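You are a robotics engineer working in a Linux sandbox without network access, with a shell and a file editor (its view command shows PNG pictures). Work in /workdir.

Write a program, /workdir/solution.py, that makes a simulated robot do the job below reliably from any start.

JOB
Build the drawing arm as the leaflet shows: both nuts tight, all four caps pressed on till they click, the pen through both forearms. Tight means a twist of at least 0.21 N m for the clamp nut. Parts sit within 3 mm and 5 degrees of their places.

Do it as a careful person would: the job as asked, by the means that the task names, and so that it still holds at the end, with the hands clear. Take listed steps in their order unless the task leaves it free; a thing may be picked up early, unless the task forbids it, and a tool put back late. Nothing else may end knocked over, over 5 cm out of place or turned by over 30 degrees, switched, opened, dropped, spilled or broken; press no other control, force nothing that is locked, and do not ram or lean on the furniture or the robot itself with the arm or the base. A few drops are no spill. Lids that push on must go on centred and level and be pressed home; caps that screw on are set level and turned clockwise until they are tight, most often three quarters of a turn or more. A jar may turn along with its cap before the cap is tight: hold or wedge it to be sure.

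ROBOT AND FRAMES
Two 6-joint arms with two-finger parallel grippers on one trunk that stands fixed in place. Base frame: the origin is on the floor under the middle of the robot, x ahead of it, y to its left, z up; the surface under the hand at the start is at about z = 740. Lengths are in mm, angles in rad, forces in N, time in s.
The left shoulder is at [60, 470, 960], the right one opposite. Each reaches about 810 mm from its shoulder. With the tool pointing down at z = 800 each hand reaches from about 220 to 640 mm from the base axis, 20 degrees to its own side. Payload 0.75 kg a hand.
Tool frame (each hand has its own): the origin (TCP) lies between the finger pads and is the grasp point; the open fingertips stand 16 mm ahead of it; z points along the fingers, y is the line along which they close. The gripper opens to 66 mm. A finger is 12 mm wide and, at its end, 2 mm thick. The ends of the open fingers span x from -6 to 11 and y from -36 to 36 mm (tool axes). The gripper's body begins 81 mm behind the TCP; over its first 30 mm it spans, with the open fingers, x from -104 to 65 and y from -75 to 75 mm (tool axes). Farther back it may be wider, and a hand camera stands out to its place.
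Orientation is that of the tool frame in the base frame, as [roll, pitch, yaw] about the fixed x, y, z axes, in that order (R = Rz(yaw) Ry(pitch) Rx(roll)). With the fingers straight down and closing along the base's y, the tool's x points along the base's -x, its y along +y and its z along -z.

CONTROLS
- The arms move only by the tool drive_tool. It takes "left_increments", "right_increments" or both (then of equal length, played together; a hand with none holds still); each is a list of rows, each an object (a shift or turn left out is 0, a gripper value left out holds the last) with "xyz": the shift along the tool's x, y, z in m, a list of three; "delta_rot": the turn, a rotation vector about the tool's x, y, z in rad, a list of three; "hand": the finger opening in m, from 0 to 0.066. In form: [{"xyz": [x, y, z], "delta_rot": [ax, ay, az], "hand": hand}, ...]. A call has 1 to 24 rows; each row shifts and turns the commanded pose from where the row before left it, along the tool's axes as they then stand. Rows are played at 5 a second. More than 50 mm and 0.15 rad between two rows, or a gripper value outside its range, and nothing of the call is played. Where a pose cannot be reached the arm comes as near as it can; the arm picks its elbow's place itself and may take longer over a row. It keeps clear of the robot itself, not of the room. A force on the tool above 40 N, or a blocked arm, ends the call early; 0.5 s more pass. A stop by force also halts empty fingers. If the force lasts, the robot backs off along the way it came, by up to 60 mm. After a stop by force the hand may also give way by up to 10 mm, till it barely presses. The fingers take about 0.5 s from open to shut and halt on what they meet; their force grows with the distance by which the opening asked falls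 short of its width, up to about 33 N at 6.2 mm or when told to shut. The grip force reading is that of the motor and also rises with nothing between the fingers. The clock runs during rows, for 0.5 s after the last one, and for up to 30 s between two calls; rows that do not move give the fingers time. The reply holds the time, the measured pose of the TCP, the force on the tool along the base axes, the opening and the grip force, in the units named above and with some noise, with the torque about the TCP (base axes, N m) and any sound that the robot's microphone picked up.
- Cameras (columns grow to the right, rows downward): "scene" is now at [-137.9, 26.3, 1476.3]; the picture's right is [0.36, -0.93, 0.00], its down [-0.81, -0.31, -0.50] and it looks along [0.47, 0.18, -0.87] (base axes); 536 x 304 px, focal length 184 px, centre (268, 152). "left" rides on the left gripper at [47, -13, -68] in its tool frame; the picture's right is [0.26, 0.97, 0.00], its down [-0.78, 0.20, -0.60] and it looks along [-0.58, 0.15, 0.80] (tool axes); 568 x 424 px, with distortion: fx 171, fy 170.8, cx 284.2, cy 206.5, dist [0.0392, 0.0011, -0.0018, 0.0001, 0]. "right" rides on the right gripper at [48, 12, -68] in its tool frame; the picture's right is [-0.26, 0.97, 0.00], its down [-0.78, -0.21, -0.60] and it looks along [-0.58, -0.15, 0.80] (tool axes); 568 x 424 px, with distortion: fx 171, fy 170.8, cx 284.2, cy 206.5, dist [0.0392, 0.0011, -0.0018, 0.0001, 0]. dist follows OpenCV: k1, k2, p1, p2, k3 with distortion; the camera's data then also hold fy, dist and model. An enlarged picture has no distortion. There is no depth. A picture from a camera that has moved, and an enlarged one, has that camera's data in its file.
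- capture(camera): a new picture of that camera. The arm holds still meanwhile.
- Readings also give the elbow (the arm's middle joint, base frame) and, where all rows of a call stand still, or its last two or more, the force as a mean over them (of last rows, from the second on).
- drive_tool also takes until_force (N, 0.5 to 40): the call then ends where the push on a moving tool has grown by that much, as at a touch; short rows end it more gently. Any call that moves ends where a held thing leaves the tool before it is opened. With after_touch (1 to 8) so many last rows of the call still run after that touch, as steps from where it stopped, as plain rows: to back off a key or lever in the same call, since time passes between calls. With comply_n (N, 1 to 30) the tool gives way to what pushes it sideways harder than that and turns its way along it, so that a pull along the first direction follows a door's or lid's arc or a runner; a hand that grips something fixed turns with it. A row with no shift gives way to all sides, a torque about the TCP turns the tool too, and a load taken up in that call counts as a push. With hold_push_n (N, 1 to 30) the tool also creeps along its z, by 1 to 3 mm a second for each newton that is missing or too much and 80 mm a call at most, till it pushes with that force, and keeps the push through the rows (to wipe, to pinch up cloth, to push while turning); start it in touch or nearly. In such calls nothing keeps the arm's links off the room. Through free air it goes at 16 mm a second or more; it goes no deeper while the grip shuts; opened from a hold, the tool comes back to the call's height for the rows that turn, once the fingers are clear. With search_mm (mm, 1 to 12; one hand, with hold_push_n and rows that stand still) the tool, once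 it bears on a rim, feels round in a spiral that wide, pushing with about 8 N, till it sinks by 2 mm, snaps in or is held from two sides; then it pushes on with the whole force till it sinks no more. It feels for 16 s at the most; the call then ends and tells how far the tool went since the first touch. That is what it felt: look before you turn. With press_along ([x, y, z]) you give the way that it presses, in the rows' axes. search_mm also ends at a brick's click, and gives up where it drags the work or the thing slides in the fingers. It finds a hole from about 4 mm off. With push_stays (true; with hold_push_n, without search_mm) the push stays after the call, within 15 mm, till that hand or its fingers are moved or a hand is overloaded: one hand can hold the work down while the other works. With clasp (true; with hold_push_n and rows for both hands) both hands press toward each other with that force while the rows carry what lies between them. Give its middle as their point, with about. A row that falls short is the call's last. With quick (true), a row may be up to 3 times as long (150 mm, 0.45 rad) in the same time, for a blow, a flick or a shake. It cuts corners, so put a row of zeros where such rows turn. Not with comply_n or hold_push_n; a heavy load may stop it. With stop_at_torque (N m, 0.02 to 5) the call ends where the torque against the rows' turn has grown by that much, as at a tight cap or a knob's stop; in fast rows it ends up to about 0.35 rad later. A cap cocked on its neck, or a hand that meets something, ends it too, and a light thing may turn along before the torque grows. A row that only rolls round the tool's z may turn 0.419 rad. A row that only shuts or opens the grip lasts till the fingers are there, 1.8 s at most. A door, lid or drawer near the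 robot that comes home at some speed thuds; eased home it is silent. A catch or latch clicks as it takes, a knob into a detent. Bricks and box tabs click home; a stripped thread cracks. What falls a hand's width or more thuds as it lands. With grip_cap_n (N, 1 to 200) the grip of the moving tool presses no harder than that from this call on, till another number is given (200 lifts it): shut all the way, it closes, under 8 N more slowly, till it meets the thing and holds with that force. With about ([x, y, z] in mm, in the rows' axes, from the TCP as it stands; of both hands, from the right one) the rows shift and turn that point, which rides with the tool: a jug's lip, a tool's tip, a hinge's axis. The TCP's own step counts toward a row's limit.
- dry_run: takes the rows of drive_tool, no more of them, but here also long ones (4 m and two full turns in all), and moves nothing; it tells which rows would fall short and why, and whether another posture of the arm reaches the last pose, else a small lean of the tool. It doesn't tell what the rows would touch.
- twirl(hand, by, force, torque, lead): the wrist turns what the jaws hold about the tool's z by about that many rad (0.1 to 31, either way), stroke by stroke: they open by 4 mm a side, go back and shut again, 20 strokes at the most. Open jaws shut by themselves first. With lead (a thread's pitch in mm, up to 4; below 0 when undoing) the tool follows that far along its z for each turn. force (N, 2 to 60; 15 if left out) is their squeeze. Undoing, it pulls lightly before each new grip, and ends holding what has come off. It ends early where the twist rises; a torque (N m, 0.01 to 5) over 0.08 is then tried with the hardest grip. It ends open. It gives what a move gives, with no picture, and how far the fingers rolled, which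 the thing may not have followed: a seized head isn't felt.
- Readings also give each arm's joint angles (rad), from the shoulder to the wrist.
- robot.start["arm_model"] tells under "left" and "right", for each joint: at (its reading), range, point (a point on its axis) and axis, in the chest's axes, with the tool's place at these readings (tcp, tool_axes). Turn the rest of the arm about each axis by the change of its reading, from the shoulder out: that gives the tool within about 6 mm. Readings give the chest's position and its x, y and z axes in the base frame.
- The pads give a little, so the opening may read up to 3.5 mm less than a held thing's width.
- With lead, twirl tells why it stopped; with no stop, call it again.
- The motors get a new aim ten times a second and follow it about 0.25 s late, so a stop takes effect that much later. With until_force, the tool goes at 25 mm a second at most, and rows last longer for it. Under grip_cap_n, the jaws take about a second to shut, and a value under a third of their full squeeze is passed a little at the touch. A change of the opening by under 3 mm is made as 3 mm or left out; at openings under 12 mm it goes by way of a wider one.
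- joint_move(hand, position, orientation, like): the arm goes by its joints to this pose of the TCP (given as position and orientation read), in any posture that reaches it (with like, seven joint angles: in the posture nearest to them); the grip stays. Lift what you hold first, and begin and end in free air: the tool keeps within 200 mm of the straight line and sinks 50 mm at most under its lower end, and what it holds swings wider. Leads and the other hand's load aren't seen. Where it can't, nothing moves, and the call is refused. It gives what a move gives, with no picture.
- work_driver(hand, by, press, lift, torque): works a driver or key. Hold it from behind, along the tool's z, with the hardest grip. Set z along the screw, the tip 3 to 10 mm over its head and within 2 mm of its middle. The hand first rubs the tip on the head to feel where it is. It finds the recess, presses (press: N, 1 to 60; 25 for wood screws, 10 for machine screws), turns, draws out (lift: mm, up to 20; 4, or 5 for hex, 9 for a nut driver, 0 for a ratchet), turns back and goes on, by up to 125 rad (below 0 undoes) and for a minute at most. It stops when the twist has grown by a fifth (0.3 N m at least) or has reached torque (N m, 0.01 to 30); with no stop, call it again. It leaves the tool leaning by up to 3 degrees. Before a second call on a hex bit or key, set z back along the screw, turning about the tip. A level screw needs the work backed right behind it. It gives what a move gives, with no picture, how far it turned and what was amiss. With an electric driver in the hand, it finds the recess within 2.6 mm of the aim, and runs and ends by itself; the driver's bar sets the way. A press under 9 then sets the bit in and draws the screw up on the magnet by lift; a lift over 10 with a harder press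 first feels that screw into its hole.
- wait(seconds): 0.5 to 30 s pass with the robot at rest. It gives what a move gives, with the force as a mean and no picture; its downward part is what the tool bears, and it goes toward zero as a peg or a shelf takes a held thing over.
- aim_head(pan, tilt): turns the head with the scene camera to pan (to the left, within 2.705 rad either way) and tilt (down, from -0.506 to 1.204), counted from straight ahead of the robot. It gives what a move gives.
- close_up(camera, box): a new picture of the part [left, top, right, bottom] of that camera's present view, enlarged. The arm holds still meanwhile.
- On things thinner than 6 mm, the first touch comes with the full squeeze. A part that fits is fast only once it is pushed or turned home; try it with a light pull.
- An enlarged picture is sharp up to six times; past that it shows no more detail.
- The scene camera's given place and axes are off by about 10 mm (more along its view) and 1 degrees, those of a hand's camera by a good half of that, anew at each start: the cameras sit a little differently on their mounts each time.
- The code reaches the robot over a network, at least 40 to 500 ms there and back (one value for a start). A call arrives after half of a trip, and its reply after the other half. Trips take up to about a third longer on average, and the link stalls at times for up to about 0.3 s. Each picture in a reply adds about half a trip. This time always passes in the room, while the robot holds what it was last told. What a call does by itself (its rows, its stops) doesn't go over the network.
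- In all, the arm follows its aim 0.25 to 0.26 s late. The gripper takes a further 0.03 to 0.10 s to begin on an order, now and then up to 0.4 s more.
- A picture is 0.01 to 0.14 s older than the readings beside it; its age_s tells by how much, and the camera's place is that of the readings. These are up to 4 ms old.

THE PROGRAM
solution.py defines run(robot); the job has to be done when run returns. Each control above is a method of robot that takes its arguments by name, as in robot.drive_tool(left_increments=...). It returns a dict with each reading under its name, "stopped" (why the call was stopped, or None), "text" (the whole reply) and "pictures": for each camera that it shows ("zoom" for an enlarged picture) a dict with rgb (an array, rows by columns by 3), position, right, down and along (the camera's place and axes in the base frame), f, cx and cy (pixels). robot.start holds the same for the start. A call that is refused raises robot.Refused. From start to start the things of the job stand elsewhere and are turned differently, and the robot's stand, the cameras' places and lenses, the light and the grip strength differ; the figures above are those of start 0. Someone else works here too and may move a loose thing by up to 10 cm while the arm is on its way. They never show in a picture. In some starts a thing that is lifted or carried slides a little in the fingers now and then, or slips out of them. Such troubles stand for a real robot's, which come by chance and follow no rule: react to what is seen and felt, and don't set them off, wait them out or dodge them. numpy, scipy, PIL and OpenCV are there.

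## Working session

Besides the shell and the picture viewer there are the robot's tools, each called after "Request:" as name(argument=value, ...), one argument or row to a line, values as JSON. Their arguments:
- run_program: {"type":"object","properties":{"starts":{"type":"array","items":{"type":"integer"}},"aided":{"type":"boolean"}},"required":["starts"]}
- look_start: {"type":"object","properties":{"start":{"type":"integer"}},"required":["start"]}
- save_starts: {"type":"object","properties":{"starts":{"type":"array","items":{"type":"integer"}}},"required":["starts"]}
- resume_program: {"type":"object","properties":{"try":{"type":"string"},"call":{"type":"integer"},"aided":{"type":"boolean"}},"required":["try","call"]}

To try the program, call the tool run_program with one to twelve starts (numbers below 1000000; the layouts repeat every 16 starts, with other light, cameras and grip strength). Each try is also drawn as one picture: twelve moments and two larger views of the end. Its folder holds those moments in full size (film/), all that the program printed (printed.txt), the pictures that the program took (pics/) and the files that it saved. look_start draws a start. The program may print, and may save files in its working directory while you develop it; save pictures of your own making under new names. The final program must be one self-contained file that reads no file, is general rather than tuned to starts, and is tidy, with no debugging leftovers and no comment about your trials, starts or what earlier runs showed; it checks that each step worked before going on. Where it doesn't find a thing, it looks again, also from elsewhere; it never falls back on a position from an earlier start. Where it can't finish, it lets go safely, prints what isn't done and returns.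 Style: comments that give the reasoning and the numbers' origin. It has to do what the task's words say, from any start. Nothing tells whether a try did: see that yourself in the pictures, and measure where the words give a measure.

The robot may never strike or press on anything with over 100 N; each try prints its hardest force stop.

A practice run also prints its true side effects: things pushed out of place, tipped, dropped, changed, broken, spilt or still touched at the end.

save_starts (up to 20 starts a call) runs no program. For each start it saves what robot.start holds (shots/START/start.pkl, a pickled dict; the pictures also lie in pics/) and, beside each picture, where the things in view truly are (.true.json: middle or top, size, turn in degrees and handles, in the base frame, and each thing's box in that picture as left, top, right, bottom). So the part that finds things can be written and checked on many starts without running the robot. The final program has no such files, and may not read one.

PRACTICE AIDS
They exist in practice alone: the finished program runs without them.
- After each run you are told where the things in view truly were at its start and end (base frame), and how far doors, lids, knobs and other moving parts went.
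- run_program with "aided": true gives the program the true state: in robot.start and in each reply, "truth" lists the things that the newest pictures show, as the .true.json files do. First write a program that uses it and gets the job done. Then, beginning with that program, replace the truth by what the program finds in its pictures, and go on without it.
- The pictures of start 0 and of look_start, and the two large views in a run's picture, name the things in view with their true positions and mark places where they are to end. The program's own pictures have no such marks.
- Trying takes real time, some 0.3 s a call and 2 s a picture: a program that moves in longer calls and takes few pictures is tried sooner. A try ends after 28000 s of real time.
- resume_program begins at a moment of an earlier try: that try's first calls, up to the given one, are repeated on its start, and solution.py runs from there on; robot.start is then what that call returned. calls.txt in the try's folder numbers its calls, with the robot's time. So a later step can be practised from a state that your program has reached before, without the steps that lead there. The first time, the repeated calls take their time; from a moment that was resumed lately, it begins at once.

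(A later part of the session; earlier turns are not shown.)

```bash
cd /workdir && cat src/h_work.py
```

```text
# ----------------------------------------------------------------------------------------------
# Handling: looking, picking up, putting down.
# ----------------------------------------------------------------------------------------------

class Bench:
    """Both arms and the cameras, with what they know of the table."""

    def __init__(self, robot):
        self.link = Link(robot)
        self.arms = [Arm(self.link, 'left'), Arm(self.link, 'right')]
        self.world = self.lens = self.eye = self.gain = None
        self.busy = None  # the arm that is not parked

    # ------------------------------------------------------------------------------ getting ready

    def park_angles(self, arm):
        return arm.angles_for(shift(280, arm.sign * 500, 1030) @ DOWN)  # out of the scene camera's way

    def set_up(self):
        for arm in self.arms:
            arm.sync(self.park_angles(arm))
        base = self.find_base()
        sightings = []
        for arm in self.arms:
            gains = []
            for angles in calibration_poses(arm, base, 10):
                arm.swing_to(angles, rest=2)
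                view = arm.look(at(base, BASE.corners), 20)
                seen, share, information = sight_base(view, base, 1)
                if share > 0.6:
                    sightings.append((arm, view.angles, inv(view.pose) @ seen, information))
                    gains.append(mat_gain(view, seen))
            if len(gains) < 6:
                raise Trouble(f'the {arm.side} hand does not see the base')
            arm.gain = np.median(np.vstack(gains), 0)
            arm.swing_to(self.park_angles(arm))
        self.world = World(solve_calibration(self.arms, sightings, base)[0])
        self.survey(first=True)

    def scene_close_up(self, box):
        return self.link.call('close_up', camera='scene', box=box)['pictures']['zoom']

    def find_base(self):
        """The base's rough pose: the teal patch of its size."""
        for pan in (-0.1, 0.35, -0.55):
            self.link.call('aim_head', pan=pan, tilt=0.87)
            self.lens = self.link.call('capture', camera='scene')['pictures']['scene']
            wide = View(self.lens, self.lens['rgb'].mean() / self.lens['rgb'].mean((0, 1)))
            for outline in cv2.findContours(wide.painted(TEAL), cv2.RETR_EXTERNAL, cv2.CHAIN_APPROX_NONE)[0]:
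                (x, y), sides, angle = cv2.minAreaRect(wide.on_level(outline[:, 0], MAT + 10)[:, :2].astype(np.float32))
                if abs(max(sides) - 235) < 45 and abs(min(sides) - 200) < 40:
                    view = View(self.scene_close_up(zoom_box(self.lens, at(inv(wide.pose), [[x, y, MAT]]), 150)))
                    seen, share, _ = sight_base(view, flat(x, y, MAT, wrap(rad(angle), np.pi / 2)), 0.5)
                    if share > 0.6:
                        return flat(*view.on_level(view.project(seen[:3, 3]), MAT), yaw_of(seen))
        raise Trouble('the base is not to be seen')

    def survey(self, first=False):
        """Finds the base and the loose parts in a mosaic of enlarged pictures from the head's camera."""
        self.park()
        world, wide = self.world, View(self.lens)
        field = [(x, y, 0) for x in (-270, 260) for y in (-620, 500)] + [(130, -370, 120)]
        pixel = wide.project(at(world.mat, field))
        low, high, tile = pixel.min(0).clip(0, wide.size), pixel.max(0).clip(0, wide.size), wide.size // 5
        steps = [np.linspace(a, b - t, int(np.ceil((b - a) / (t - 3)))).astype(int) for a, b, t in zip(low, high, tile)]
        view = View(stitch([self.scene_close_up(np.r_[corner, corner + tile].tolist()) for corner in itertools.product(*steps)]))
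        if first:
            # The base and the mat, whose place the hands have measured, tell where this camera truly is.
            seen = sight_base(view, world.base, 0.5)[0]
            seen = fit([(view, shape, np.eye(4), ()) for shape in (BASE, MAT_SHAPE)], seen, (10, 10, 10, 0.02, 0.02, 0.02),
                       (12, 8, 4, 3))[0]
            self.gain, self.eye = np.median(mat_gain(view, seen), 0), world.base @ inv(seen) @ view.pose
        view.pose, view.gain = self.eye, self.gain
        if not first:
            world.move_base(max((slide(view, BASE, world.base @ turn(Z * yaw), 115) for yaw in np.arange(-14, 15) * 0.05), key=score_of)[1])
            pose = fit([(view, BASE, np.eye(4), world.riders())], world.base, (20, 20, 0.1, 1e-4, 1e-4, 0.2), (16, 12, 8, 4, 3))[0]
            note('survey', view, [(BASE, pose)], pose[:2, 3], np.degrees(yaw_of(pose)))
            world.move_base(flat(*pose[:2, 3], MAT, yaw_of(pose)))
        world.parts = [part for part in world.parts if part.seated] + find_parts(view, world)
        if first:
            world.stands = {part.kind: flat(*part.pose[:3, 3], yaw_of(part.pose)) for part in world.parts if part.kind.stand}

    # ------------------------------------------------------------------------------ getting about

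    def park(self):
        if self.busy:
            self.travel(self.busy, self.busy.pose_at(self.park_angles(self.busy)))
            self.busy = None

    def outline(self, arm):
        """Points on the hand and on what it holds, in the tool's frame."""
        points = [PALM_POINTS, finger_points(round(arm.opening))[::3]]
        return np.vstack(points + ([at(arm.load[1], arm.load[0].shape.edges[::4, :3])] if arm.load else []))

    def travel(self, arm, goal, clear=10, margin=10, **options):
        """Up, across and down again, no higher than needed, so that what slips does not fall far."""
        if arm.strain(goal) > 1.6 or goal[2, 2] > -0.4:
            raise Trouble(f'the {arm.side} hand cannot get there')
        if self.busy is not arm:
            self.park()
            self.busy = arm
        if self.link.calls > arm.synced + 25 and not arm.load:
            with contextlib.suppress(Trouble):
                arm.sync(arm.chain.inverse(arm.aim))
        terrain, points, start = Terrain(self.world, *(arm.load or [])[:1]), self.outline(arm), arm.pose
        for height in np.arange(min(start[2, 3], goal[2, 3]), 1040, 15):
            a, b = arm.raised(start, height), arm.raised(goal, height)
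            across = arm.arc(arm.angles_for(a), arm.angles_for(b))
            stops = np.array([arm.angles_for(a)] + across)
            checks = np.vstack([stops] + [stops[:-1] + share * np.diff(stops, axis=0) for share in (1 / 3, 2 / 3)])
            if all(terrain.room(at(arm.pose_at(angles), points), margin) > clear for angles in checks):
                break
        up, down = arm.line(start, a, 12), arm.line(b, goal, 12)
        arm.follow(up + up[-1:] + across + across[-1:] + down, **options)
        if (np.abs(arm.angles - down[-1]) > [0.012, 0.03, 0.04, 0.02, 0.02, 0.02]).any():  # far more than friction explains
            say('resync', (arm.angles - down[-1]) * 1000 / [1, 1, 1, 57.3, 57.3, 57.3], arm.bias * 1000 / [1, 1, 1, 57.3, 57.3, 57.3])
            arm.bias = np.zeros(6)
            arm.sync(arm.aim_for(down[-1], 0))

    def viewpoint(self, arm, tool, clear, points):
        """A pose near a tool pose, at least so many mm over it, from which the hand's camera sees these points."""
        terrain, outline, best = Terrain(self.world, *(arm.load or [])[:1]), self.outline(arm), (-np.inf, None)
        sideways = [np.zeros(3)] + [r * turn(Z * k * np.pi / 4)[:3, 0] for r in (18, 36) for k in range(8)]
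        for rise, side in itertools.product((0, 15, 35, 60), sideways):
            pose = frame(side + (clear + rise) * Z) @ tool
            eye = at(inv(pose), (pose @ arm.mount)[:3, 3])
            local = at(inv(pose), points)
            seen = at(inv(arm.mount), local)
            shown = (np.abs(seen[:, :2]) < seen[:, 2:] * [1.2, 0.95]).all(1) & (seen[:, 2] > 45)
            shown &= ~fingers_shape(round(arm.opening)).hides(local, eye, 2.0)
            if arm.load:
                shown &= ~arm.load[0].shape.hides(at(inv(arm.load[1]), local), at(inv(arm.load[1]), eye), 2.0)
            score = shown.mean() - (rise + norm(side)) / 300 - 3 * max(arm.strain(pose) - 1, 0) - 2 * near_trunk(pose)
            if score > best[0] and terrain.room(at(pose, outline), 5) > 6:
                best = score, pose
        return arm.raised(tool, tool[2, 3] + clear + 80) if best[1] is None else best[1]

    # ------------------------------------------------------------------------------ loose parts

    def inspect(self, arm, part, tool):
        """Looks at a loose part from near a tool pose and corrects its pose."""
        kind, world = part.kind, self.world
        points = at(part.pose, part.shape.edges[::7, :3])
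        self.travel(arm, self.viewpoint(arm, tool, 35, points), rest=2)
        for margin in (12, 110):
            view = arm.look(points, margin)
            view.blockers = view.blockers if margin < 50 else [(fingers_shape(round(arm.opening)), view.tool, 2.0)]
            near = sorted((patch for patch in patches(view, world, kind) if not claimed(view, world, patch, world.akin(part))),
                          key=lambda patch: norm(patch.pixel - view.project(part.middle)))
            score, pose = recognise(view, world, kind, [part.pose], [part])
            if score < 0.85 or kind in (SHAFT_CAP, ELBOW_CAP):
                score, pose = max([(score, pose)] + [identify(view, world, kind, patch, [part]) for patch in near[:2]], key=score_of)
            note('inspect', view, [(part.shape, pose)], kind.name, score, gap(part.pose, pose))
            if score > (0.55 if kind is SERVO else 0.65):  # black on black shows few edges
                part.pose = pose
                if kind in STAND_DEPTH and kind in world.stands and norm(gap(world.stands[kind], pose)[:3]) < 6:
                    world.stands[kind] = flat(*pose[:3, 3], yaw_of(pose))
                return margin < 50
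        world.refuted.append((kind, part.middle))
        raise Trouble(f'the {kind.name} is not where it was')

    def take(self, part, move):
        """Closes the hand on a part."""
        arm, grasp, tool = move.arm, move.grasp, move.take.tool
        above = np.clip(at(part.pose, part.shape.corners)[:, 2].max() - at(tool, PAD)[2], 0, 12) + 9
        self.travel(arm, shift(z=above + 8) @ tool, opening=move.take.opening)
        arm.settle(shift(z=above) @ tool, 1.4)
        arm.descend(tool)
        before = arm.pose
        arm.grip(0)
        say('grip', arm.opening, 'miss', gap(tool, before), gap(before, arm.pose))
        if abs(arm.opening + 1.2 - grasp.width) > 2.5:
            raise Trouble(f'the fingers missed the {part.kind.name}')
        # The pads centre the part and square it up; the rest stays as it was when they shut.
        held = inv(arm.pose) @ move.take.pose
        line = held[:3, :3] @ grasp.tool[:3, 1]
        middle = at(held, grasp.middle)
        held = frame(middle * [1, 0, 1]) @ swing(line, Y) @ frame(-middle) @ held
        arm.load, arm.gripped = (part, held), arm.opening

    def lift(self, arm, height, **options):
        pose = arm.pose
        arm.glide(arm.raised(pose, pose[2, 3] + height), step=5, **options)

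    def measure_load(self, arm, views):
        """Fits the held part's pose in the hand; between the pads it can only slide along them and turn about their line."""
        part, held = arm.load
        view, pad = views[0], views[0].tool @ frame(PAD)
        offset = frame(-PAD) @ held
        sights = [(view, part.shape, offset, ()) for view in views]

        def fitted(start, spread, prior):
            pose = fit(sights, start, spread, (12, 8, 4, 3), prior)[0]
            return likeness(view, part.kind, pose @ offset, ()), pose

        def slid(turned, down, reach):
            start = shift(z=-down) @ pad @ turn(Y * turned) @ offset
            return slide(view, part.shape, start, reach, level=False)[1] @ inv(offset)

        # A short part's tilt is known better from how it lay than from a picture, unless the picture plainly says otherwise.
        tilt = 0.04 if part.kind in (UPPER_ARM, FOOTED, PLAIN) else 0.005
        found = [fitted(start, (1.5, 0.3, 1.5, 0.004, tilt, 0.02), pad) for start in (pad, slid(0, 0, 4))]
        starts = [slid(turned, down, 10) for turned in (0, -0.12, 0.12, -0.3, 0.3, -0.5, 0.5, -0.75, 0.75, -1, 1) for down in (0, 6)]
        found += [(score - 0.05, pose) for score, pose in
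                  (fitted(start, (8, 0.3, 8, 0.004, 0.2, 0.02), pad) for start in starts[:2 if max(found, key=score_of)[0] > 0.85 else None])]
        score, pose = max(found, key=score_of)
        note('load', view, [(part.shape, pose @ offset)], part.kind.name, score, twist(inv(pad) @ pose), max(found[:2], key=score_of)[0])
        if score < (0.45 if part.kind is SERVO else 0.58):
            raise Trouble(f'the {part.kind.name} is not in the hand as it should be')
        arm.load = part, inv(view.tool) @ pose @ offset

    def release(self, arm, opening, height=25):
        part, held = arm.load
        part.pose, arm.load, arm.gripped = arm.pose @ held, None, None
        self.lift(arm, height, opening=opening, wait=4)

    def put_down(self, arm, pose, opening):
        """Sets the held part down on the table, the mat, the base or its stand."""
        part = arm.load[0]
        depth = STAND_DEPTH.get(part.kind, 0) * (tilt_of(pose) < 0.1)
        self.travel(arm, shift(z=depth + 18) @ pose @ inv(arm.load[1]), rest=2)
        self.measure_load(arm, [arm.look(at(arm.pose @ arm.load[1], part.shape.corners), 12)])
        tool = pose @ inv(arm.load[1])
        self.check_room(arm, tool)
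        if depth:
            if not self.insert(arm, tool, depth):
                raise Trouble(f'the {part.kind.name} does not go onto its stand')
        else:
            arm.settle(shift(z=7) @ tool, 2.5)
            arm.descend(shift(z=-1) @ tool)
        self.release(arm, opening)

    def check_room(self, arm, tool):
        """The loaded hand's pose differs from the planned one by as much as the part has moved in the fingers."""
        terrain = Terrain(self.world, arm.load[0])
        say('room', arm.strain(tool), terrain.room(at(tool, PALM_POINTS), 5), terrain.room(at(tool, finger_points(round(arm.opening + 1.2))), 1))
        if (arm.strain(tool) > 1.2 or terrain.room(at(tool, PALM_POINTS), 5) < 2
                or terrain.room(at(tool, finger_points(round(arm.opening + 1.2))), 1) < -2):
            raise Trouble(f'the {arm.load[0].kind.name} has turned in the hand')

    # ------------------------------------------------------------------------------ close fits

    def insert(self, arm, tool, entry, home=0.0, most=np.inf):
        """Lowers the held part onto a pin or into a pocket that it meets at a height (entry) over its seat.

        The arm's scatter is as large as the play, so the part often lands on the rim; it is then rubbed
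        about until it drops in. A light touch neither turns it in the fingers nor drags the base.
        most: the push (N) to ease off to before rubbing.
        """
        kind, point = arm.load[0].kind, arm.load[1][:3, 3]
        self.travel(arm, shift(z=entry + 15) @ tool, clear=3, margin=2)
        arm.settle(shift(z=entry + 7) @ tool, 1.2, point)
        for size in (2.3, 2.3, 3.5, 3.5, None):
            if self.feel_down(arm, shift(z=home) @ tool, point, entry - home) < 1.8:
                return True
            miss = arm.miss(tool, point)
            if size:
                if arm.push - np.median(arm.idle_pushes) > most + 1:
                    arm.nudge([arm.winding(most + np.median(arm.idle_pushes) - arm.push, point)])
                arm.rub(point, miss[:2] * (-miss[2] > entry - 1.5), size, 0.02 if kind in (SERVO, SLATE, BAR) else 0.045)
                say('rubbed', -arm.miss(tool, point)[:3], arm.push)
        # It may be home after all, and have slid in the fingers.
        self.measure_load(arm, [arm.look(at(arm.pose @ arm.load[1], kind.shape.corners), 8)])
        return at(arm.pose, arm.load[1][:3, 3])[2] - at(tool, point)[2] < home + 1.8

    def feel_down(self, arm, tool, point, free=np.inf):
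        """Sinks toward a pose by small steps until something holds the hand up. Returns how high over the pose.

        Down to the height free nothing can touch yet, and the wrist keeps putting the aim right.
        """
        usual, lag, miss = np.median(arm.idle_pushes), 0.0, arm.miss(tool, point)
        idle = np.clip(arm.idle_pushes[-1], usual, usual + 1.5)
        for _ in range(40):
            height = -miss[2]
            # Through free air the push reads within 2 N of its usual value, and the hand lags by a millimetre.
            if height < 0.7 or arm.push > idle + (1 if lag > 2.2 else 3.2):
                break
            depth = height - free + 3 if free + 1 < height < free + 4 else np.clip(5 + idle - arm.push, 2, 4)
            depth = min(depth, height + 1.5)
            arm.sink(depth, point, 0.6 * miss * (height > free + 1))
            miss = arm.miss(tool, point)
            short = depth - (height + miss[2])
            lag = 0.0 if short < 1 else lag + short
            say('sunk', -miss[:3], 'lag', lag, 'push', arm.push - idle)
        return -miss[2]

    # ------------------------------------------------------------------------------ after a mishap

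    def free_hand(self, arm):
        """Leaves a hand empty and clear of everything."""
        part, arm.gripped = arm.load and arm.load[0], None
        if part and arm.opening > 2.5 and part.kind in STAND_DEPTH and part.kind in self.world.stands:
            stands = [self.world.stands[part.kind] @ alike for alike in part.kind.alike]
            cost, stand = min(((stance_cost(arm, stand @ inv(arm.load[1])), stand) for stand in stands), key=score_of)
            with contextlib.suppress(Trouble):
                if cost < np.inf:
                    return self.put_down(arm, stand, arm.opening + 14)
        self.let_go(arm)

    def let_go(self, arm):
        """Frees a hand, whatever it holds and however: it feels its way down onto a free spot before it opens."""
        part, arm.gripped = arm.load and arm.load[0], None
        if part and arm.opening > 2.5:
            self.lift(arm, 30)
            terrain = Terrain(self.world, part)
            spots = next(filter(None, (free_spots(self.arms, self.world, terrain, part, nowhere, int(reach))
                                       for reach in np.linspace(part.kind.radius + 20, 10, 5))))
            hang = 2 * part.kind.radius
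            tools = [frame(spot + 3 * Z) @ turn(Z * yaw) @ frame(axes=arm.pose[:3, :3]) @ shift(z=-16)
                     for spot in spots for yaw in np.arange(12) * np.pi / 6]
            tool = min(tools, key=lambda tool: arm.strain(shift(z=hang) @ tool) + arm.strain(tool)
                       + (terrain.room(at(tool, PALM_POINTS), 7) < 4) * 9)
            self.travel(arm, shift(z=hang) @ tool, clear=hang)
            arm.drop_in(shift(z=hang - 6) @ tool, 0.5)
            say('let go at', self.feel_down(arm, tool, PAD))
        arm.load = None
        self.lift(arm, 40, opening=min(arm.opening + 12, 66), wait=4, grip_cap_n=200)
```

```bash
cd /workdir && sed -n 1,270p src/i_build.py
```

```text
# ----------------------------------------------------------------------------------------------
# Building: the leaflet's steps, and how each part is brought to its seat.
# ----------------------------------------------------------------------------------------------

CAPS, FOREARMS = (SHAFT_CAP, ELBOW_CAP), (FOOTED, PLAIN)
PITCH = 1.25   # of the studs' thread, from how far a nut sinks in a turn
TIGHT = 0.37   # N m as read: the job's 0.21, the joint's friction, and a third to spare
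STROKE = 5.8   # rad, nearly all that the last joint has


class Step:
    """One part's place: its pose on the part that carries it (None: the base).

    entry: how high over that place the two first meet. home: how high the part stops when merely let down.
    """

    def __init__(self, name, kind, carrier, pose, entry, home=0.0):
        self.name, self.kind, self.carrier, self.pose, self.entry, self.home = name, kind, carrier, pose, entry, home
        self.part = None


def leaflet():
    """The steps in the leaflet's order. Heights follow from the parts' sizes."""
    sides = (('left', 1), ('right', -1))
    servos = [Step(f'{name} servo', SERVO, None, flat(*POCKET * [1, k], 10), 12) for name, k in sides]
    slate = Step('slate', SLATE, None, flat(SLATE_X, 0, 10, np.pi / 2), 4)
    bar = Step('clamp bar', BAR, None, flat(STUD[0], 0, 46, np.pi / 2), 23)
    nuts = [Step(f'{name} nut', NUT, None, flat(*STUD * [1, k], 54), 15, 7.5) for name, k in sides]
    left, right = uppers = [Step(f'{name} upper arm', UPPER_ARM, servo, flat(SHAFT_X, 0, 38, k * rad(135)), 22)
                            for (name, k), servo in zip(sides, servos)]
    shaft_caps = [Step(f'{name} shaft cap', SHAFT_CAP, servo, flat(SHAFT_X, 0, 52), 8, 2.5) for (name, _), servo in zip(sides, servos)]
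    layers = [Step('right ring', RING, right, flat(UPPER, 0, 8), 28), Step('footed forearm', FOOTED, left, flat(UPPER, 0, 8), 28),
              Step('left ring', RING, left, flat(UPPER, 0, 18), 18), Step('plain forearm', PLAIN, right, flat(UPPER, 0, 18), 18)]
    elbow_caps = [Step(f'{name} elbow cap', ELBOW_CAP, upper, flat(UPPER, 0, 28), 8, 2.5) for (name, _), upper in zip(sides, uppers)]
    pen = Step('pen', PEN, None, flat(0, 0, 16), 60)
    return servos + [slate, bar] + nuts + uppers + shaft_caps + layers + elbow_caps + [pen]


class Builder(Bench):
    def __init__(self, robot):
        super().__init__(robot)
        self.steps = leaflet()
        self.done = set()
        self.tasks = [('bring the base within reach', self.bring_base_near, None)]
        nuts = [step for step in self.steps if step.kind is NUT]
        for step in self.steps:
            if step.kind is PEN:
                self.tasks += [(f'line up the {other.name}', self.line_up, other) for other in self.steps if other.kind in FOREARMS]
            self.tasks.append((f'fit the {step.name}', self.fit_part, step))
            if step.kind in CAPS:
                self.tasks.append((f'press the {step.name} home', self.press_again if step.kind is SHAFT_CAP else self.pinch, step))
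            if step in nuts:
                self.tasks.append((f'run the {step.name} down', self.run_down, step))
            if step is nuts[-1]:  # both are down before either is tightened, so that the bar lies level
                self.tasks += [(f'tighten the {nut.name}', self.tighten, nut) for nut in nuts[::-1]]

    def built(self, kind):
        return [step.part for step in self.steps if step.kind is kind and step.part]

    def unseat(self, step):
        step.part.seated, step.part = False, None
        self.done -= {name for name, _, other in self.tasks if other is step}

    def seat(self, step):
        """Where a step's part belongs, as things stand: straight under the point where it enters."""
        pose = (step.carrier.part.pose if step.carrier else self.world.base) @ step.pose
        place, yaw = at(pose, step.entry * Z) - step.entry * Z, yaw_of(pose)
        if step.kind in (*FOREARMS, PEN):
            # The forearms meet where the circles round the two elbows cross, on the slate's side.
            left, right = (at(upper.pose, [UPPER, 0, 18]) for upper in self.built(UPPER_ARM))
            meeting = (left + right) / 2 + cross(Z, unit(left - right)) * math.sqrt(FORE ** 2 - norm(left - right) ** 2 / 4)
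            if step.kind is PEN:  # its cone swings each forearm to that point
                return flat(*meeting[:2], place[2])
            yaw = angle_about(Z, X, meeting - place)
        if step.carrier and step.carrier.kind is UPPER_ARM:
            # An upper arm droops by a degree or two on its shaft, and its pin leans with it. A push leans it further,
            # which jams a part that leans less than the pin and frees one that leans more.
            return frame(place) @ turn(cross(Z, pose[:3, 2]) + rad(1.5) * pose[:3, 1]) @ turn(Z * yaw)
        return flat(*place, yaw)

    # ------------------------------------------------------------------------------ making room

    def bring_base_near(self, _):
        """Slides the base to where both hands reach all of it, as far as the mat and the stands allow."""
        world, (x, y) = self.world, self.world.mat[:2, 3]
        goal = flat(np.clip(402, x - 120, x), np.clip(0, y - 85, y + 87), MAT, yaw_of(world.mat))
        way = [moved(world.base, gap(world.base, goal) * share) for share in np.linspace(0, 1, 9)]

        def swept(points, margin):
            return np.any([(np.abs(at(inv(pose), points)[:, :2]) < np.array([117.5, 100]) + margin + 12).all(1) for pose in way], 0)

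        for part in world.loose():
            if not part.kind.stand and swept(at(part.pose, part.shape.corners), 0).any():
                move = self.fetch(part, lambda: plan_stopover(self.arms, world, part, [], swept)[1])
                self.put_down(move.arm, move.put.pose, move.put.opening)
                part.pose = move.stopover
        self.drag_base(goal)

    def drag_base(self, goal):
        """Grips the base across a pocket and slides it slowly."""
        world, choices = self.world, []
        for arm, lean, yaw in itertools.product(self.arms, rad(np.arange(-45, 46, 5)), (0, np.pi)):
            hold = flat(POCKET[0] - 12, arm.sign * POCKET[1], 18, yaw) @ turn(Y * lean) @ DOWN @ frame(-PAD)
            choices.append((stance_cost(arm, world.base @ hold) + stance_cost(arm, goal @ hold), arm, hold))
        cost, arm, hold = min(choices, key=score_of)
        if cost == np.inf:
            raise Trouble('the base is out of reach')
        self.travel(arm, shift(z=60) @ world.base @ hold, opening=42, rest=2)
        self.measure_base(arm)
        arm.settle(shift(z=16) @ world.base @ hold, 2)
        arm.descend(world.base @ hold)
        arm.grip(0)
        arm.glide(goal @ hold, step=5, rest=2)
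        pose = arm.pose @ inv(hold)
        world.move_base(flat(*pose[:2, 3], MAT, yaw_of(pose)))
        self.lift(arm, 60, opening=42, wait=4)
        self.measure_base(arm)

    def measure_base(self, arm):
        self.fit_base([arm.look(at(self.world.base, [POCKET[0], 0, 20])[None], 80)], at(self.world.base, [POCKET[0], 0, 20]))

    def fit_base(self, views, point, load=()):
        """Finds the base, which slides at a touch, anew. It is fitted turning about the point that matters most."""
        world, known, offset = self.world, self.world.base, frame(-point) @ self.world.base
        for reach, yaws in ((8, [0]), (35, np.arange(-7, 8) * 0.04)):
            starts = [frame(point) @ turn(Z * yaw) @ offset for yaw in yaws]
            world.move_base(max((slide(views[0], BASE, start, reach, [*load, *world.riders()]) for start in starts), key=score_of)[1])
            blockers = [*load] + [(part.shape, part.pose, 1.0) for part in world.parts
                                  if norm(part.middle - point) < 170 and not (self.busy.load and self.busy.load[0] is part)]
            pose, share, _ = fit([(view, BASE, offset, blockers) for view in views], world.base @ inv(offset),
                                 (5, 5, 0.7, 0.004, 0.004, 0.08), (12, 8, 4, 3))
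            note('base', views[0], [(BASE, pose @ offset, blockers)], share, gap(known, pose @ offset))
            world.move_base(pose @ offset if share > 0.55 else known)
            if share > 0.55:
                return
        raise Trouble('the base is not where it was')

    # ------------------------------------------------------------------------------ fetching

    def fetch(self, part, plan, needless=lambda: False, lift=14):
        """Looks at a part, plans with what the look showed, and picks it up. Returns the move."""
        move = plan()
        for _ in range(4):
            # Where the far view allows no plan, a close one may.
            arm, tool = (move.arm, move.take.tool) if move else self.vantage(part)
            before = part.pose
            sharp = self.inspect(arm, part, tool)
            if sharp and needless():
                return None
            move = plan()
            if move and sharp and move.arm is arm and norm(at(before, part.kind.middle) - part.middle) < 25:
                self.take(part, move)
                if lift:
                    self.lift(arm, lift)
                return move
        raise Trouble(f'no way was found to take the {part.kind.name}')

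    def vantage(self, part):
        """An arm and a pose of its hand to look at a part from."""
        poses = [frame(part.middle + 25 * Z) @ turn(Z * yaw) @ turn(Y * lean) @ DOWN
                 for yaw in np.arange(12) * np.pi / 6 for lean in (-0.8, -0.4, 0, 0.4, 0.7)]
        return min(itertools.product(self.arms, poses), key=lambda choice: min(stance_cost(*choice), 9 + choice[0].strain(choice[1])))

    def plan_for(self, step, part):
        """The next move for a part: straight to its seat, or to a stopover where that is much the easier."""
        seats = [self.seat(step)]
        move = plan_carry(self.arms, Terrain(self.world, part), part, seats)
        if move is None or move.cost > 2.2:
            cost, stopover = plan_stopover(self.arms, self.world, part, seats)
            if stopover and (move is None or cost - stopover.cost < move.put.cost + move.grasp.cost - 0.5):
                return stopover
        return move

    def choose(self, step):
        """Of the loose parts of a kind, one that is in the way at the seat, or else the one on the seat's side."""
        if not any(part.kind is step.kind for part in self.world.loose()):
            self.search(step.kind)
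        place = self.seat(step)[:3, 3]
        side = np.sign(at(inv(self.world.base), place)[1])
        return max((part for part in self.world.loose() if part.kind is step.kind),
                   key=lambda part: side * part.middle[1] + 2000 * (norm((part.middle - place)[:2]) < part.kind.radius + 10))

    def search(self, kind):
        """Looks with the hands' cameras for a part that the head's camera has not found, round the base first."""
        world = self.world
        for x, y in [(60, 70), (60, -70), (-90, 90), (-90, -90), (170, 70), (170, -70),
                     (100, 290), (-110, 290), (100, -290), (-110, -290), (-20, 480), (-20, -480)]:
            spot = Part(kind, world.base @ shift(x, y, 70))
            arm, tool = self.vantage(spot)
            self.travel(arm, arm.raised(tool, MAT + 170), opening=66, rest=2)
            view = arm.look(spot.middle[None] * [1, 1, 0] + MAT * Z, 120)
            others = world.akin(spot)
            found = [identify(view, world, kind, patch) for patch in patches(view, world, kind) if not claimed(view, world, patch, others)]
            found = [(score, pose) for score, pose in found if score > (0.55 if kind is SERVO else 0.65)]
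            note('search', view, [(kind.shape, pose) for _, pose in found], kind.name, [score for score, _ in found])
            if found:
                return world.parts.append(Part(kind, max(found, key=score_of)[1]))
        raise Trouble(f'no {kind.name} is to be seen')

    def fit_part(self, step):
        part = self.choose(step)
        for _ in range(5):
            # A part that is found in its place may stay, but a shaft cap is pressed on in the same grip.
            move = self.fetch(part, lambda: self.plan_for(step, part), lambda: step.kind is not SHAFT_CAP and self.in_place(step, part))
            if move:
                say('move', move.arm.side, move.stopover is None, round(move.cost, 2), 'lean', np.degrees(np.arcsin(move.put.tool[2, 0])), move.grasp.middle, move.take.opening, move.put.opening)
                if move.stopover is not None:
                    self.put_down(move.arm, move.put.pose, move.put.opening)
                    part.pose = move.stopover
                    continue
                self.assemble(step, move)
            part.seated, step.part = True, part
            return
        raise Trouble(f'the {part.kind.name} could not be turned the right way')

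    # ------------------------------------------------------------------------------ fitting together

    def measure_seat(self, arm, step, views):
        """Fits the base, then the part that carries the seat, each turning about the seat so that it is found best."""
        world, held = self.world, (arm.load or [])[:1]
        load = [(arm.load[0].shape, views[0].tool @ arm.load[1], 1.0)] if arm.load else []
        self.fit_base(views, self.seat(step)[:3, 3] + step.entry * Z, load)
        if step.carrier:
            part = step.carrier.part
            blockers = load + world.blockers(part.middle, part, *held)
            offset = frame(-self.seat(step)[:3, 3] - step.entry * Z) @ part.pose
            start = slide(views[0], part.shape, part.pose, 5, blockers)[1]
            pose, share, _ = fit([(view, part.shape, offset, blockers) for view in views], start @ inv(offset), (2, 2, 0.5, 0.01, 0.01, 0.05))
            note('carrier', views[-1], [(part.shape, pose @ offset, blockers)], share, gap(part.pose, pose @ offset), np.degrees(tilt_of(pose @ offset)))
            part.pose = pose @ offset

    def aim(self, step, move):
        """Brings the held part near its seat and measures both from there. Returns the tool's pose for seating it."""
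        arm, boxy = move.arm, step.kind in (SERVO, SLATE, BAR)
        for _ in range(2):
            seat = self.seat(step)
            joint = at(seat, step.kind.shape.edges[::9, :3] * [1, 1, 0] + step.entry * Z if boxy else
                       [(4 * math.cos(a), 4 * math.sin(a), step.entry - d) for a in np.arange(8) * np.pi / 4 for d in (0, 4, 8)])
            self.travel(arm, self.viewpoint(arm, self.tool_for(arm, step, move), step.entry + 12, joint), rest=3)
            points = np.vstack([joint, at(arm.pose @ arm.load[1], step.kind.shape.corners)])
            near = points if boxy else np.vstack([joint, at(arm.pose @ arm.load[1], [(0, 0, 0), (0, 0, 12)])])
            views = [arm.look(points, 40), arm.look(near, 11)]
            self.measure_load(arm, views[::-1])
            self.measure_seat(arm, step, views)
            if norm(gap(seat, self.seat(step))[:2]) < 9:  # else the seat is outside the closer picture
                break
        tool = self.tool_for(arm, step, move)
        self.check_room(arm, tool)
        return tool

    def tool_for(self, arm, step, move):
        tools = [self.seat(step) @ alike @ inv(arm.load[1]) for alike in step.kind.alike]
        return min(tools, key=lambda tool: norm(gap(tool, move.put.tool)[3:]))

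    def assemble(self, step, move):
        arm = move.arm
        part, snaps = arm.load[0], self.link.count('snap')
        for _ in range(4):
            on_pin = step.carrier and step.carrier.kind is UPPER_ARM  # 7 N there lever the shaft cap off
            if (self.insert(arm, self.aim(step, move), step.entry, step.home, 2 if on_pin else np.inf)
                    and (step.kind is not SHAFT_CAP or self.press(arm, snaps))):
                break
        else:
            raise Trouble(f'the {step.name} does not go on')
        self.release(arm, move.put.opening, 30)
        self.check(arm, step, part)

    def check(self, arm, step, part):
        """Looks whether a part that was just let go sits in its place."""
        views = [arm.look(at(part.pose, part.shape.corners), margin) for margin in (45, 15)]
```

```bash
cd /workdir && sed -n 271,530p src/i_build.py; cat t/dbg.py t/main1.py; cat mock.py
```

```text
        self.measure_seat(arm, step, views)
        seat, blockers = self.seat(step), self.world.blockers(part.middle, part)
        # Once free it may have sunk on, so the fit starts both from where it was let go and from its seat.
        starts = [part.pose, min((seat @ shift(z=step.home * (step.kind is not SHAFT_CAP)) @ alike for alike in step.kind.alike),
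                                 key=lambda pose: norm(gap(pose, part.pose)[3:]))]
        poses = [refine(views[1:], part.kind, slide(views[1], part.shape, start, 4, blockers)[1], blockers, 2, 0.03) for start in starts]
        score, part.pose = max(((likeness(views[1], part.kind, pose, blockers), pose) for pose in poses), key=score_of)
        note('after', views[1], [(part.shape, part.pose, blockers)], score, part.pose[:3, 3] - seat[:3, 3], np.degrees([tilt_of(part.pose), wrap(yaw_of(part.pose) - yaw_of(seat), 2 * np.pi / part.kind.fold)]))
        if step.kind is not SHAFT_CAP and not (score > 0.45 and self.in_place(step, part)):
            raise Trouble(f'the {step.name} is not in its place')

    def in_place(self, step, part):
        """Whether a part is on its seat. The fits leave it under a millimetre of play, so one that has missed lies
        far too high or far aside; the limits are the camera's errors. A slate that has missed rests on a 4 mm guide."""
        seat = self.seat(step)
        off = part.pose[:3, 3] - seat[:3, 3]
        yaw = abs(wrap(yaw_of(part.pose) - yaw_of(seat), 2 * np.pi / step.kind.fold)) * (step.kind.fold < 24)
        if step.kind is SLATE and at(part.pose, part.shape.corners)[:, 2].max() > seat[2, 3] + 6 + 2.6:
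            return False
        return (norm(off[:2]) < (3.5 if step.kind is PEN else 5) and -4 < off[2] < step.home + 3 and tilt_of(part.pose) < rad(6)
                and yaw < rad(7))

    def press(self, arm, snaps):
        """Presses the held cap, harder by steps, until it clicks."""
        push, steps = arm.winding(3.5, arm.load[1][:3, 3]), 0
        while steps < 9 and self.link.count('snap') == snaps:
            arm.nudge([push * k / 2 for k in (1, 2)], rest=2)
            steps += 1
            say('press', steps, arm.pose[:3, 3], arm.push, self.link.count('snap') - snaps)
        arm.nudge([-push * steps * k / 2 for k in (1, 2)])
        return self.link.count('snap') > snaps

    def all_clicked(self):
        """Whether every cap that is on has clicked: one snaps as it goes home, and pops as it comes loose."""
        return self.link.count('snap') - self.link.count('pop') >= len(self.built(SHAFT_CAP) + self.built(ELBOW_CAP))

    def press_again(self, step):
        """Presses a shaft cap that has been levered loose back home, where it sits."""
        if self.all_clicked():
            return
        part, snaps = step.part, self.link.count('snap')
        self.unseat(step)
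        # It is held high up, so that the fingertips do not come down on the upper arm.
        move = self.fetch(part, lambda: plan_move(self.arms, Terrain(self.world, part), part.kind, *[[shift(z=3) @ part.pose]] * 2), lift=0)
        say('loose cap at', part.pose[:3, 3] - self.seat(step)[:3, 3])
        on_shaft = self.in_place(step, part)
        clicked = on_shaft and self.press(move.arm, snaps)
        self.release(move.arm, move.put.opening, 30)
        part.pose = shift(z=-3) @ part.pose
        suspects = [other for name, _, other in self.undone() if name.startswith('press') and other.part]
        if not (clicked or on_shaft and suspects):
            raise Trouble(f'the {step.name} does not click')
        part.seated, step.part = True, part
        self.done.add(f'fit the {step.name}')

    def pinch(self, step):
        """Presses an elbow cap home between the fingers. A push from above would lever the upper arm off its shaft."""
        if self.all_clicked():
            return
        self.park()
        arm, tool = plan_pinch(self.arms, self.world, step.carrier.part)
        ready, bias, snaps = tool @ shift(z=-STAND_OFF), arm.bias, self.link.count('snap')
        high = shift(z=PINCH_HEIGHT - ready[2, 3]) @ ready
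        say('pinch', arm.side, tool[:3, 3], np.degrees(arm.angles_for(tool)).tolist(), tool[:3, 2] * 10)
        arm.sync(arm.angles_for(high))
        try:
            arm.glide(shift(z=20) @ ready, opening=66, grip_cap_n=200)
            arm.settle(ready, 2)
            tool = self.sight_elbow(arm, step) @ tool
            arm.glide(tool, step=5, rest=2)
            for _ in range(2):
                arm.point_at(tool)
                arm.grip(0, rows=7)
                say('pinched', arm.opening, arm.miss(tool, PAD)[:3], self.link.count('snap') - snaps)
                note('pinch', arm.look(at(tool, PAD)[None], 40), [])
                arm.grip(66)
                if self.link.count('snap') > snaps:
                    return
            self.world.failed.append(ready)
            raise Trouble(f'the {step.name} does not click')
        finally:
            arm.glide(ready, step=6, opening=66, wait=3)
            say('backed', arm.miss(ready, PAD)[:3])
            arm.glide(high)
            arm.bias = bias
            arm.sync(self.park_angles(arm))

    def sight_elbow(self, arm, step):
        """The shift by which the camera finds an elbow away from where it was expected in this unusual posture."""
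        upper, cap = step.carrier.part, step.part
        view = arm.look(np.vstack([at(part.pose, part.shape.corners) for part in (upper, cap)]), 8)
        pivot = frame(at(upper.pose, [UPPER, 0, STACK / 2]))
        sights = [(view, other.part.shape, inv(pivot) @ other.part.pose, self.world.blockers(other.part.middle, other.part))
                  for other in self.steps if step.carrier in (other, other.carrier) and other.part]
        starts = [slide(view, shape, pivot @ offset, 8, blockers, level=False)[1] @ inv(offset) for _, shape, offset, blockers in sights]
        pose, share, _ = max((fit(sights, start, (3, 3, 3, 0.004, 0.004, 0.004), (12, 8, 4, 3), pivot) for start in starts), key=lambda found: found[1])
        score = likeness(view, cap.kind, refine([view], cap.kind, pose @ inv(pivot) @ cap.pose, (), 2), ())
        note('elbow', view, [(shape, pose @ offset, blockers) for _, shape, offset, blockers in sights], share, score, gap(pivot, pose))
        if score < 0.55:
            self.unseat(step)
        if share < 0.35 or not step.part:
            raise Trouble(f'the {step.name} is not where it was')
        return frame(pose[:3, 3] - pivot[:3, 3])

    def line_up(self, step):
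        """Swings a forearm that has crept round its pin back, until its far hole is within reach of the pen's cone."""
        part = step.part
        for _ in range(4):
            arm, tool = self.vantage(Part(RING, part.pose @ shift(x=60)))
            points = at(part.pose, part.shape.edges[::7, :3])
            self.travel(arm, self.viewpoint(arm, tool, 50, points), opening=66, rest=2)
            view = arm.look(points, 35)
            self.fit_base([view], part.middle)
            blockers = self.world.blockers(part.middle, part)
            slid = sorted((slide(view, part.shape, part.pose @ turn(Z * yaw), 2, blockers) for yaw in np.arange(-20, 21) * 0.03), key=score_of)
            poses = [refine([view], part.kind, pose, blockers) for pose in [part.pose] + [pose for _, pose in slid[-2:]]]
            score, part.pose = max(((likeness(view, part.kind, pose, blockers), pose) for pose in poses), key=score_of)
            askew = wrap(yaw_of(self.seat(step)) - yaw_of(part.pose))
            note('forearm', view, [(part.shape, part.pose, blockers)], score, np.degrees(askew), part.pose[:3, 3] - self.seat(step)[:3, 3])
            if score > 0.5 and abs(askew) < rad(1.9):
                return
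            move = score > 0.5 and plan_move(self.arms, Terrain(self.world, part), part.kind, [part.pose], [part.pose @ turn(Z * askew)])
            if not move:
                break
            self.take(part, move)
            move.arm.glide(move.put.pose @ inv(move.arm.load[1]), step=3, rest=2)
            self.release(move.arm, move.put.opening, 30)
        raise Trouble(f'the {step.name} is askew')

    # ------------------------------------------------------------------------------ the nuts

    def over_nut(self, arm, nut):
        """The hand's pose with its axis through a nut, as upright as the arm's reach allows, wound back for a stroke."""
        middle = at(nut.pose, [0, 0, 9])
        outward = unit((middle - arm.chain.shoulder) * [1, 1, 0])
        for lean in rad(np.arange(0, 25, 0.5)):
            pose = frame(middle) @ turn(cross(outward, Z) * lean) @ DOWN @ shift(z=-12 - 10 * lean)
            if arm.chain.stretch(frame(-arm.offset) @ pose) < STRETCH + 3:
                break
        return arm.pose_at(np.r_[arm.angles_for(pose)[:5], -arm.chain.clockwise * STROKE / 2])

    def measure_nut(self, arm, step):
        """How high a nut is over its seat. Its place also tells how the base has crept; after more than a little, that is looked at."""
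        part = step.part
        for again in (True, False):
            view = arm.look(at(part.pose, part.shape.corners), 14)
            blockers = self.world.blockers(part.middle, part)
            starts = [slide(view, part.shape, shift(z=z) @ part.pose, 6)[1] for z in (0, -3)]
            poses = [refine([view], NUT, start, blockers, 4, 0.01, (16, 12, 8, 4, 3)) for start in starts]
            score, pose = max(((likeness(view, NUT, pose, blockers), pose) for pose in poses), key=score_of)
            off = pose[:3, 3] - self.seat(step)[:3, 3]
            note('nut', view, [(part.shape, pose)], score, off, np.degrees(pose[:2, 2]))
            if score > 0.55 and norm(off[:2]) < (2.5 if again else 4) and off[2] < 12:
                self.world.move_base(shift(*off[:2]) @ self.world.base)
                part.pose = flat(*pose[:3, 3])
                return off[2]
            if again:
                self.measure_base(arm)
        self.unseat(step)
        raise Trouble(f'the {step.name} is not on its stud')

    def reach_nut(self, step):
        """Brings the nearer hand round a nut, open and centred. Returns the arm and the nut's height."""
        arm = min(self.arms, key=lambda arm: norm(arm.chain.shoulder - step.part.middle))
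        above = shift(z=18) @ self.over_nut(arm, step.part)
        if self.busy is not arm or norm(gap(arm.pose, above) / [15, 15, 15, 0.2, 0.2, 0.2]) > 1:
            self.travel(arm, above, opening=42, rest=2)
        height = self.measure_nut(arm, step)
        tool = self.over_nut(arm, step.part)
        arm.settle(shift(z=9) @ tool, 1.4, 12 * Z)
        arm.descend(tool, 12 * Z)
        say('reach', arm.miss(tool, 12 * Z)[:3], 'lean', np.degrees(np.arccos(-tool[2, 2])))
        return arm, height

    def leave_nut(self, arm):
        """Opens and rises before rolling back: the hand sags during a stroke, and would sweep the base along."""
        self.lift(arm, 20, opening=42, wait=4, grip_cap_n=200)
        arm.roll(-STROKE / 2 - arm.wrist)

    def run_down(self, step):
        """Turns a nut down stroke by stroke, with a light grip that gives where the two axes differ."""
        for _ in range(14):
            arm, height = self.reach_nut(step)
            arm.grip(0, grip_cap_n=8, rows=6)
            stopped, turned = arm.wind(STROKE, 0.4, 0.1)
            self.leave_nut(arm)
            step.part.pose = shift(z=-PITCH * turned / (2 * np.pi)) @ step.part.pose
            if stopped and height - PITCH * turned / (2 * np.pi) < 1.2:
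                return
        raise Trouble(f'the {step.name} does not go down')

    def tighten(self, step):
        """Turns a nut slowly with the full grip, and then by hairs, until the wrist stands still under the twist."""
        for _ in range(3):
            arm, height = self.reach_nut(step)
            if height > 2:
                break
            arm.grip(0)
            tight = False
            for _ in range(14):
                if tight or arm.wrist > STROKE / 2 - 0.6:
                    break
                if arm.wind(0.45, 0.02, 0.3 - np.clip(arm.torque - 0.05, 0, 0.2))[0]:
                    tight = self.strain_nut(arm)
            self.leave_nut(arm)
            if tight:
                return
        self.done.discard(f'run the {step.name} down')
        raise Trouble(f'the {step.name} is not tight')

    def strain_nut(self, arm):
        """Winds the wrist up like a spring (15 N m / rad) against a nut. Returns whether the nut has borne the twist."""
        for _ in range(5):
            before = arm.wrist
            arm.roll(np.clip((TIGHT + 0.03 - arm.torque) / 15, 0.005, 0.02), 0.007)
            say('strain', arm.torque, np.degrees(arm.wrist - before))
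            if arm.torque > TIGHT:
                return True
        return False

    # ------------------------------------------------------------------------------ the whole job

    def undone(self):
        return [task for task in self.tasks if task[0] not in self.done]

    def recover(self):
        """Frees the hand and takes a fresh look at the table."""
        if self.busy:
            self.world.failed.append(self.busy.pose)
            self.free_hand(self.busy)
        self.survey()

    def build(self):
        failures, muddled = collections.Counter(), False
        while self.undone() and max(failures.values(), default=0) < 5:
            (name, work, step), pops = self.undone()[0], self.link.count('pop')
            try:
                if muddled:
                    self.recover()
                muddled = False
                say('TASK', name)
                work(step)
                self.done.add(name)
                checkpoint(self, name)
            except Trouble as trouble:
                say('TROUBLE', name + ':', trouble, loud=True)
                failures[name] += 1
                muddled = True
            if self.link.count('pop') > pops and step and step.kind is not SHAFT_CAP:
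                # A push has levered a shaft cap loose: on the side that was worked on, if that tells.
                sides = [step.carrier.name.split()[0]] if step.carrier else ['left', 'right']
                self.done -= {f'press the {side} shaft cap home' for side in sides}
import pickle, time, sys, os, traceback
np.set_printoptions(suppress=True,linewidth=200,precision=2)
def tw(p): return twist(p)*[1,1,1,57.3,57.3,57.3]
_call=Link.call
T0=time.time(); LIMIT=[1300,45]; OWN=[0]; CALLS=[0]; NOTES=[0]; LOGF=open('log.txt','w'); VERBOSE=[True]
def _counted(self,name,**a):
    CALLS[0]+=1; OWN[0]+=1
    if OWN[0]>LIMIT[0] or time.time()-T0>60*LIMIT[1]: raise SystemError('guard: out of calls or time')
    r=_call(self,name,**a)
    if r.get('heard'): say('HEARD',r['heard'])
    return r
Link.call=_counted
def heard(r): return str(r.get('heard') or '')
def fmt(a):
    if isinstance(a,np.ndarray) and a.shape==(6,): a=a*[1,1,1,57.3,57.3,57.3]
    if isinstance(a,(np.ndarray,list)): return '['+' '.join(f'{x:.1f}' for x in np.ravel(a))+']'
    return f'{a:.2f}' if isinstance(a,float) else str(a)
def say(*a,loud=False):
    line=f'{CALLS[0]} '+' '.join(fmt(x) for x in a); LOGF.write(line+'\n'); LOGF.flush()
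    if loud: print(line)
def note(tag,view,items,*a):
    NOTES[0]+=1; im=view.rgb[...,::-1].copy()
    for it in items:
        _,px,n,o=edge_samples(view,it[0],it[1],it[2] if len(it)>2 else ())
        for p,oo in zip(px,o): cv2.circle(im,(int(round(p[0])),int(round(p[1]))),0 if len(px)>500 else 1,(255,0,255) if oo else (0,0,255),-1)
    name=f'n{CALLS[0]:04d}_{tag}'; cv2.imwrite(name+'.jpg',cv2.rotate(im,cv2.ROTATE_180)); say(tag,*a)
class Fake:
    def __init__(s,start): s.start=start
def checkpoint(b,name):
    w=b.world
    S=dict(start={k:v for k,v in b.start0.items()},reply={k:v for k,v in b.link.reply.items() if k!='pictures'},calls=CALLS[0],
      arms=[{**{k:getattr(a,k) for k in('foot','mount','zero','bias','idle_pushes','aim','gain')},'load':a.load and (w.parts.index(a.load[0]),a.load[1])} for a in b.arms],
      bench={k:getattr(b,k) for k in('lens','eye','gain')},busy=b.busy and b.busy.side,base=w.base,mat=w.mat,
      parts=[(p.kind.name,p.pose,p.seated) for p in w.parts],stands=[(k.name,p) for k,p in w.stands.items()],
      done=b.done,steps=[(s.part and w.parts.index(s.part),0) for s in b.steps])
    pickle.dump(S,open(f'ck_{CALLS[0]}.pkl','wb')); say('CHECKPOINT',name,'t',round(b.link.reply['clock']),'cpu',round(time.process_time()))
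def restore(robot,path):
    S=pickle.load(open(path,'rb')); b=Builder(Fake(S['start'])); b.link.robot=robot; b.start0=S['start']
    b.link.reply={**S['start'],**S['reply'],**(robot.start if robot else {})}; CALLS[0]=S['calls']; K={k.name:k for k in KINDS}
    w=b.world=World(S['base']); w.mat=S['mat']
    for n,p,s in S['parts']: w.parts.append(Part(K[n],p)); w.parts[-1].seated=s
    w.stands={K[n]:p for n,p in S['stands']}
    for a,d in zip(b.arms,S['arms']):
        for k,v in d.items(): setattr(a,k,v)
        if a.load: a.load=(w.parts[a.load[0]],a.load[1])
        if S['busy']==a.side: b.busy=a
    for k,v in S['bench'].items(): setattr(b,k,v)
    for s,(i,d) in zip(b.steps,S['steps']): s.part=(None if i is None else w.parts[i])
    b.done=set(S.get('done',()))
    return b
def resumed(robot):
    import glob
    if robot.start['clock']>0:
        for f in sorted(glob.glob('/workdir/runs/*/ck_*.pkl'),key=os.path.getmtime)[::-1]:
            r=pickle.load(open(f,'rb'))['reply']
            if abs(r['clock']-robot.start['clock'])<3 and norm(np.array(r['left_position'])-robot.start['left_position'])<3 and norm(np.array(r['right_position'])-robot.start['right_position'])<3:
                print('restored',f,r['clock'],robot.start['clock']); return restore(robot,f)
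        raise Exception('no checkpoint')
REC=[]
_play=Arm.play
def _recorded(self,aims,opening=None,wait=0,**o):
    _play(self,aims,opening,wait,**o); r=self.link.reply
    REC.append((CALLS[0],self.side,self.chain.inverse(self.aim),self.angles,r[self.side+'_contact_force'],r[self.side+'_moment'],r.get(self.side+'_mean force'),bool(self.load)))
Arm.play=_recorded
import atexit; atexit.register(lambda: pickle.dump(REC,open('rec.pkl','wb')))
def run(robot):
    b=resumed(robot)
    try:
        if not b:
            b=Builder(robot); b.start0=dict(robot.start); b.set_up(); checkpoint(b,'set up')
        b.build()
        if b.undone(): b.recover()
        b.park()
    except Exception: traceback.print_exc(limit=-3,file=sys.stdout)
    print('next:',[t[0] for t in b.undone()][:1],'calls',CALLS[0],'cpu',round(time.process_time()),'min',round((time.time()-T0)/60),collections.Counter(b.link.sounds).most_common())
    pickle.dump(REC,open('rec.pkl','wb'))
# control flow + planning only: the beliefs are the truth, nothing touches
import sys,glob,os,time
os.makedirs('/tmp/mock',exist_ok=True); here='/workdir/'
for f in sorted(glob.glob(here+'src/*.py')): exec(compile(open(f).read(),f,'exec'))
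os.chdir('/tmp/mock'); exec(open(here+'t/dbg.py').read()); LIMIT[0]=5000
def note(tag,view,items,*a): say(tag,*a)
def checkpoint(*a): pass
def fit(sights,pose,spread,reaches=0,prior=None): return pose,0.9,np.eye(6)
def slide(view,shape,pose,*a,**k): return 0.9,pose
def likeness(*a): return 0.9
def patches(*a): return []
def find_parts(view,world): return world.loose()
def stitch(p): return p[0]
Bench.survey=lambda s:s.park()
b=restore(None,sys.argv[1] if os.path.isabs(sys.argv[1]) else here+sys.argv[1])
class Mock:
    Refused=ValueError
    def __init__(s): s.aim={a.side:a.aim.copy() for a in b.arms}; s.r=dict(b.link.reply); s.width=None; s.start=b.start0
    def reply(s,**k):
        for side,p in s.aim.items():
            s.r[side+'_position']=p[:3,3].copy(); s.r[side+'_orientation']=Rotation.from_matrix(p[:3,:3]).as_euler('xyz')
        return {**s.r,'stopped':None,'text':'','heard':None,**k}
    def drive_tool(s,**k):
        side='left' if 'left_increments' in k else 'right'; assert len(k[side+'_increments'])<=24; out={}
        arm=b.arms[side=='right']
        for row in k[side+'_increments']:
            xyz,rot=np.array(row.get('xyz',[0,0,0])),np.array(row.get('delta_rot',[0,0,0]))
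            assert norm(xyz)<=.05 and (norm(rot)<=.15 or norm(rot[:2])+norm(xyz)==0 and norm(rot)<=.419),row
            s.aim[side]=s.aim[side]@untwist(np.r_[xyz*1000,rot])
            if 'hand' in row: s.r[side+'_opening']=row['hand']*1000 or (s.width or 28)-1.2
        if 'stop_at_torque' in k:
            step=b.undone()[0][2]
            if step.part.pose[2,3]-b.seat(step)[2,3]<1.2: out['stopped']='torque'; s.aim[side]=s.aim[side]@turn(-rot*len(k[side+'_increments'])*(.9 if k['stop_at_torque']>.11 else 0))
        if any(f.f_code.co_name=='press' for f,_ in traceback.walk_stack(None)): out['heard']='snap'
        return s.reply(**out)
    def joint_move(s,hand,position,orientation,like):
        s.aim[hand]=frame(position,Rotation.from_euler('xyz',orientation).as_matrix()); return s.reply()
    def close_up(s,camera,box):
        pose=b.eye if camera=='scene' else s.aim[camera]@b.arms[camera=='right'].given_mount
        return s.reply(pictures={'zoom':dict(rgb=np.zeros((42,56,3),np.uint8),f=30,cx=28,cy=21,position=pose[:3,3],right=pose[:3,0],down=pose[:3,1],along=pose[:3,2])})
m=b.link.robot=Mock()
Arm.SAG=Arm.FRICTION=np.zeros(6); Arm.push=property(lambda s:2.3); Arm.torque=property(lambda s:0.4)
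_take=Bench.take
def take(self,part,move): m.width=move.grasp.width; _take(self,part,move); m.width=None
Bench.take=take
def identify(view,world,kind,*a): return 0.0,np.eye(4)
if len(sys.argv)>2: exec(sys.argv[2])
t0=time.time(); b.build(); b.park()
print('next',[t[0] for t in b.undone()][:1],CALLS[0],round(time.time()-t0))
print(''.join(l[:95]+'\n' for l in open('log.txt').read().split('\n') if ' move ' in l or 'TASK' in l and 'fit' in l).replace('\n',' | ').replace('TASK fit the','\n'))
```

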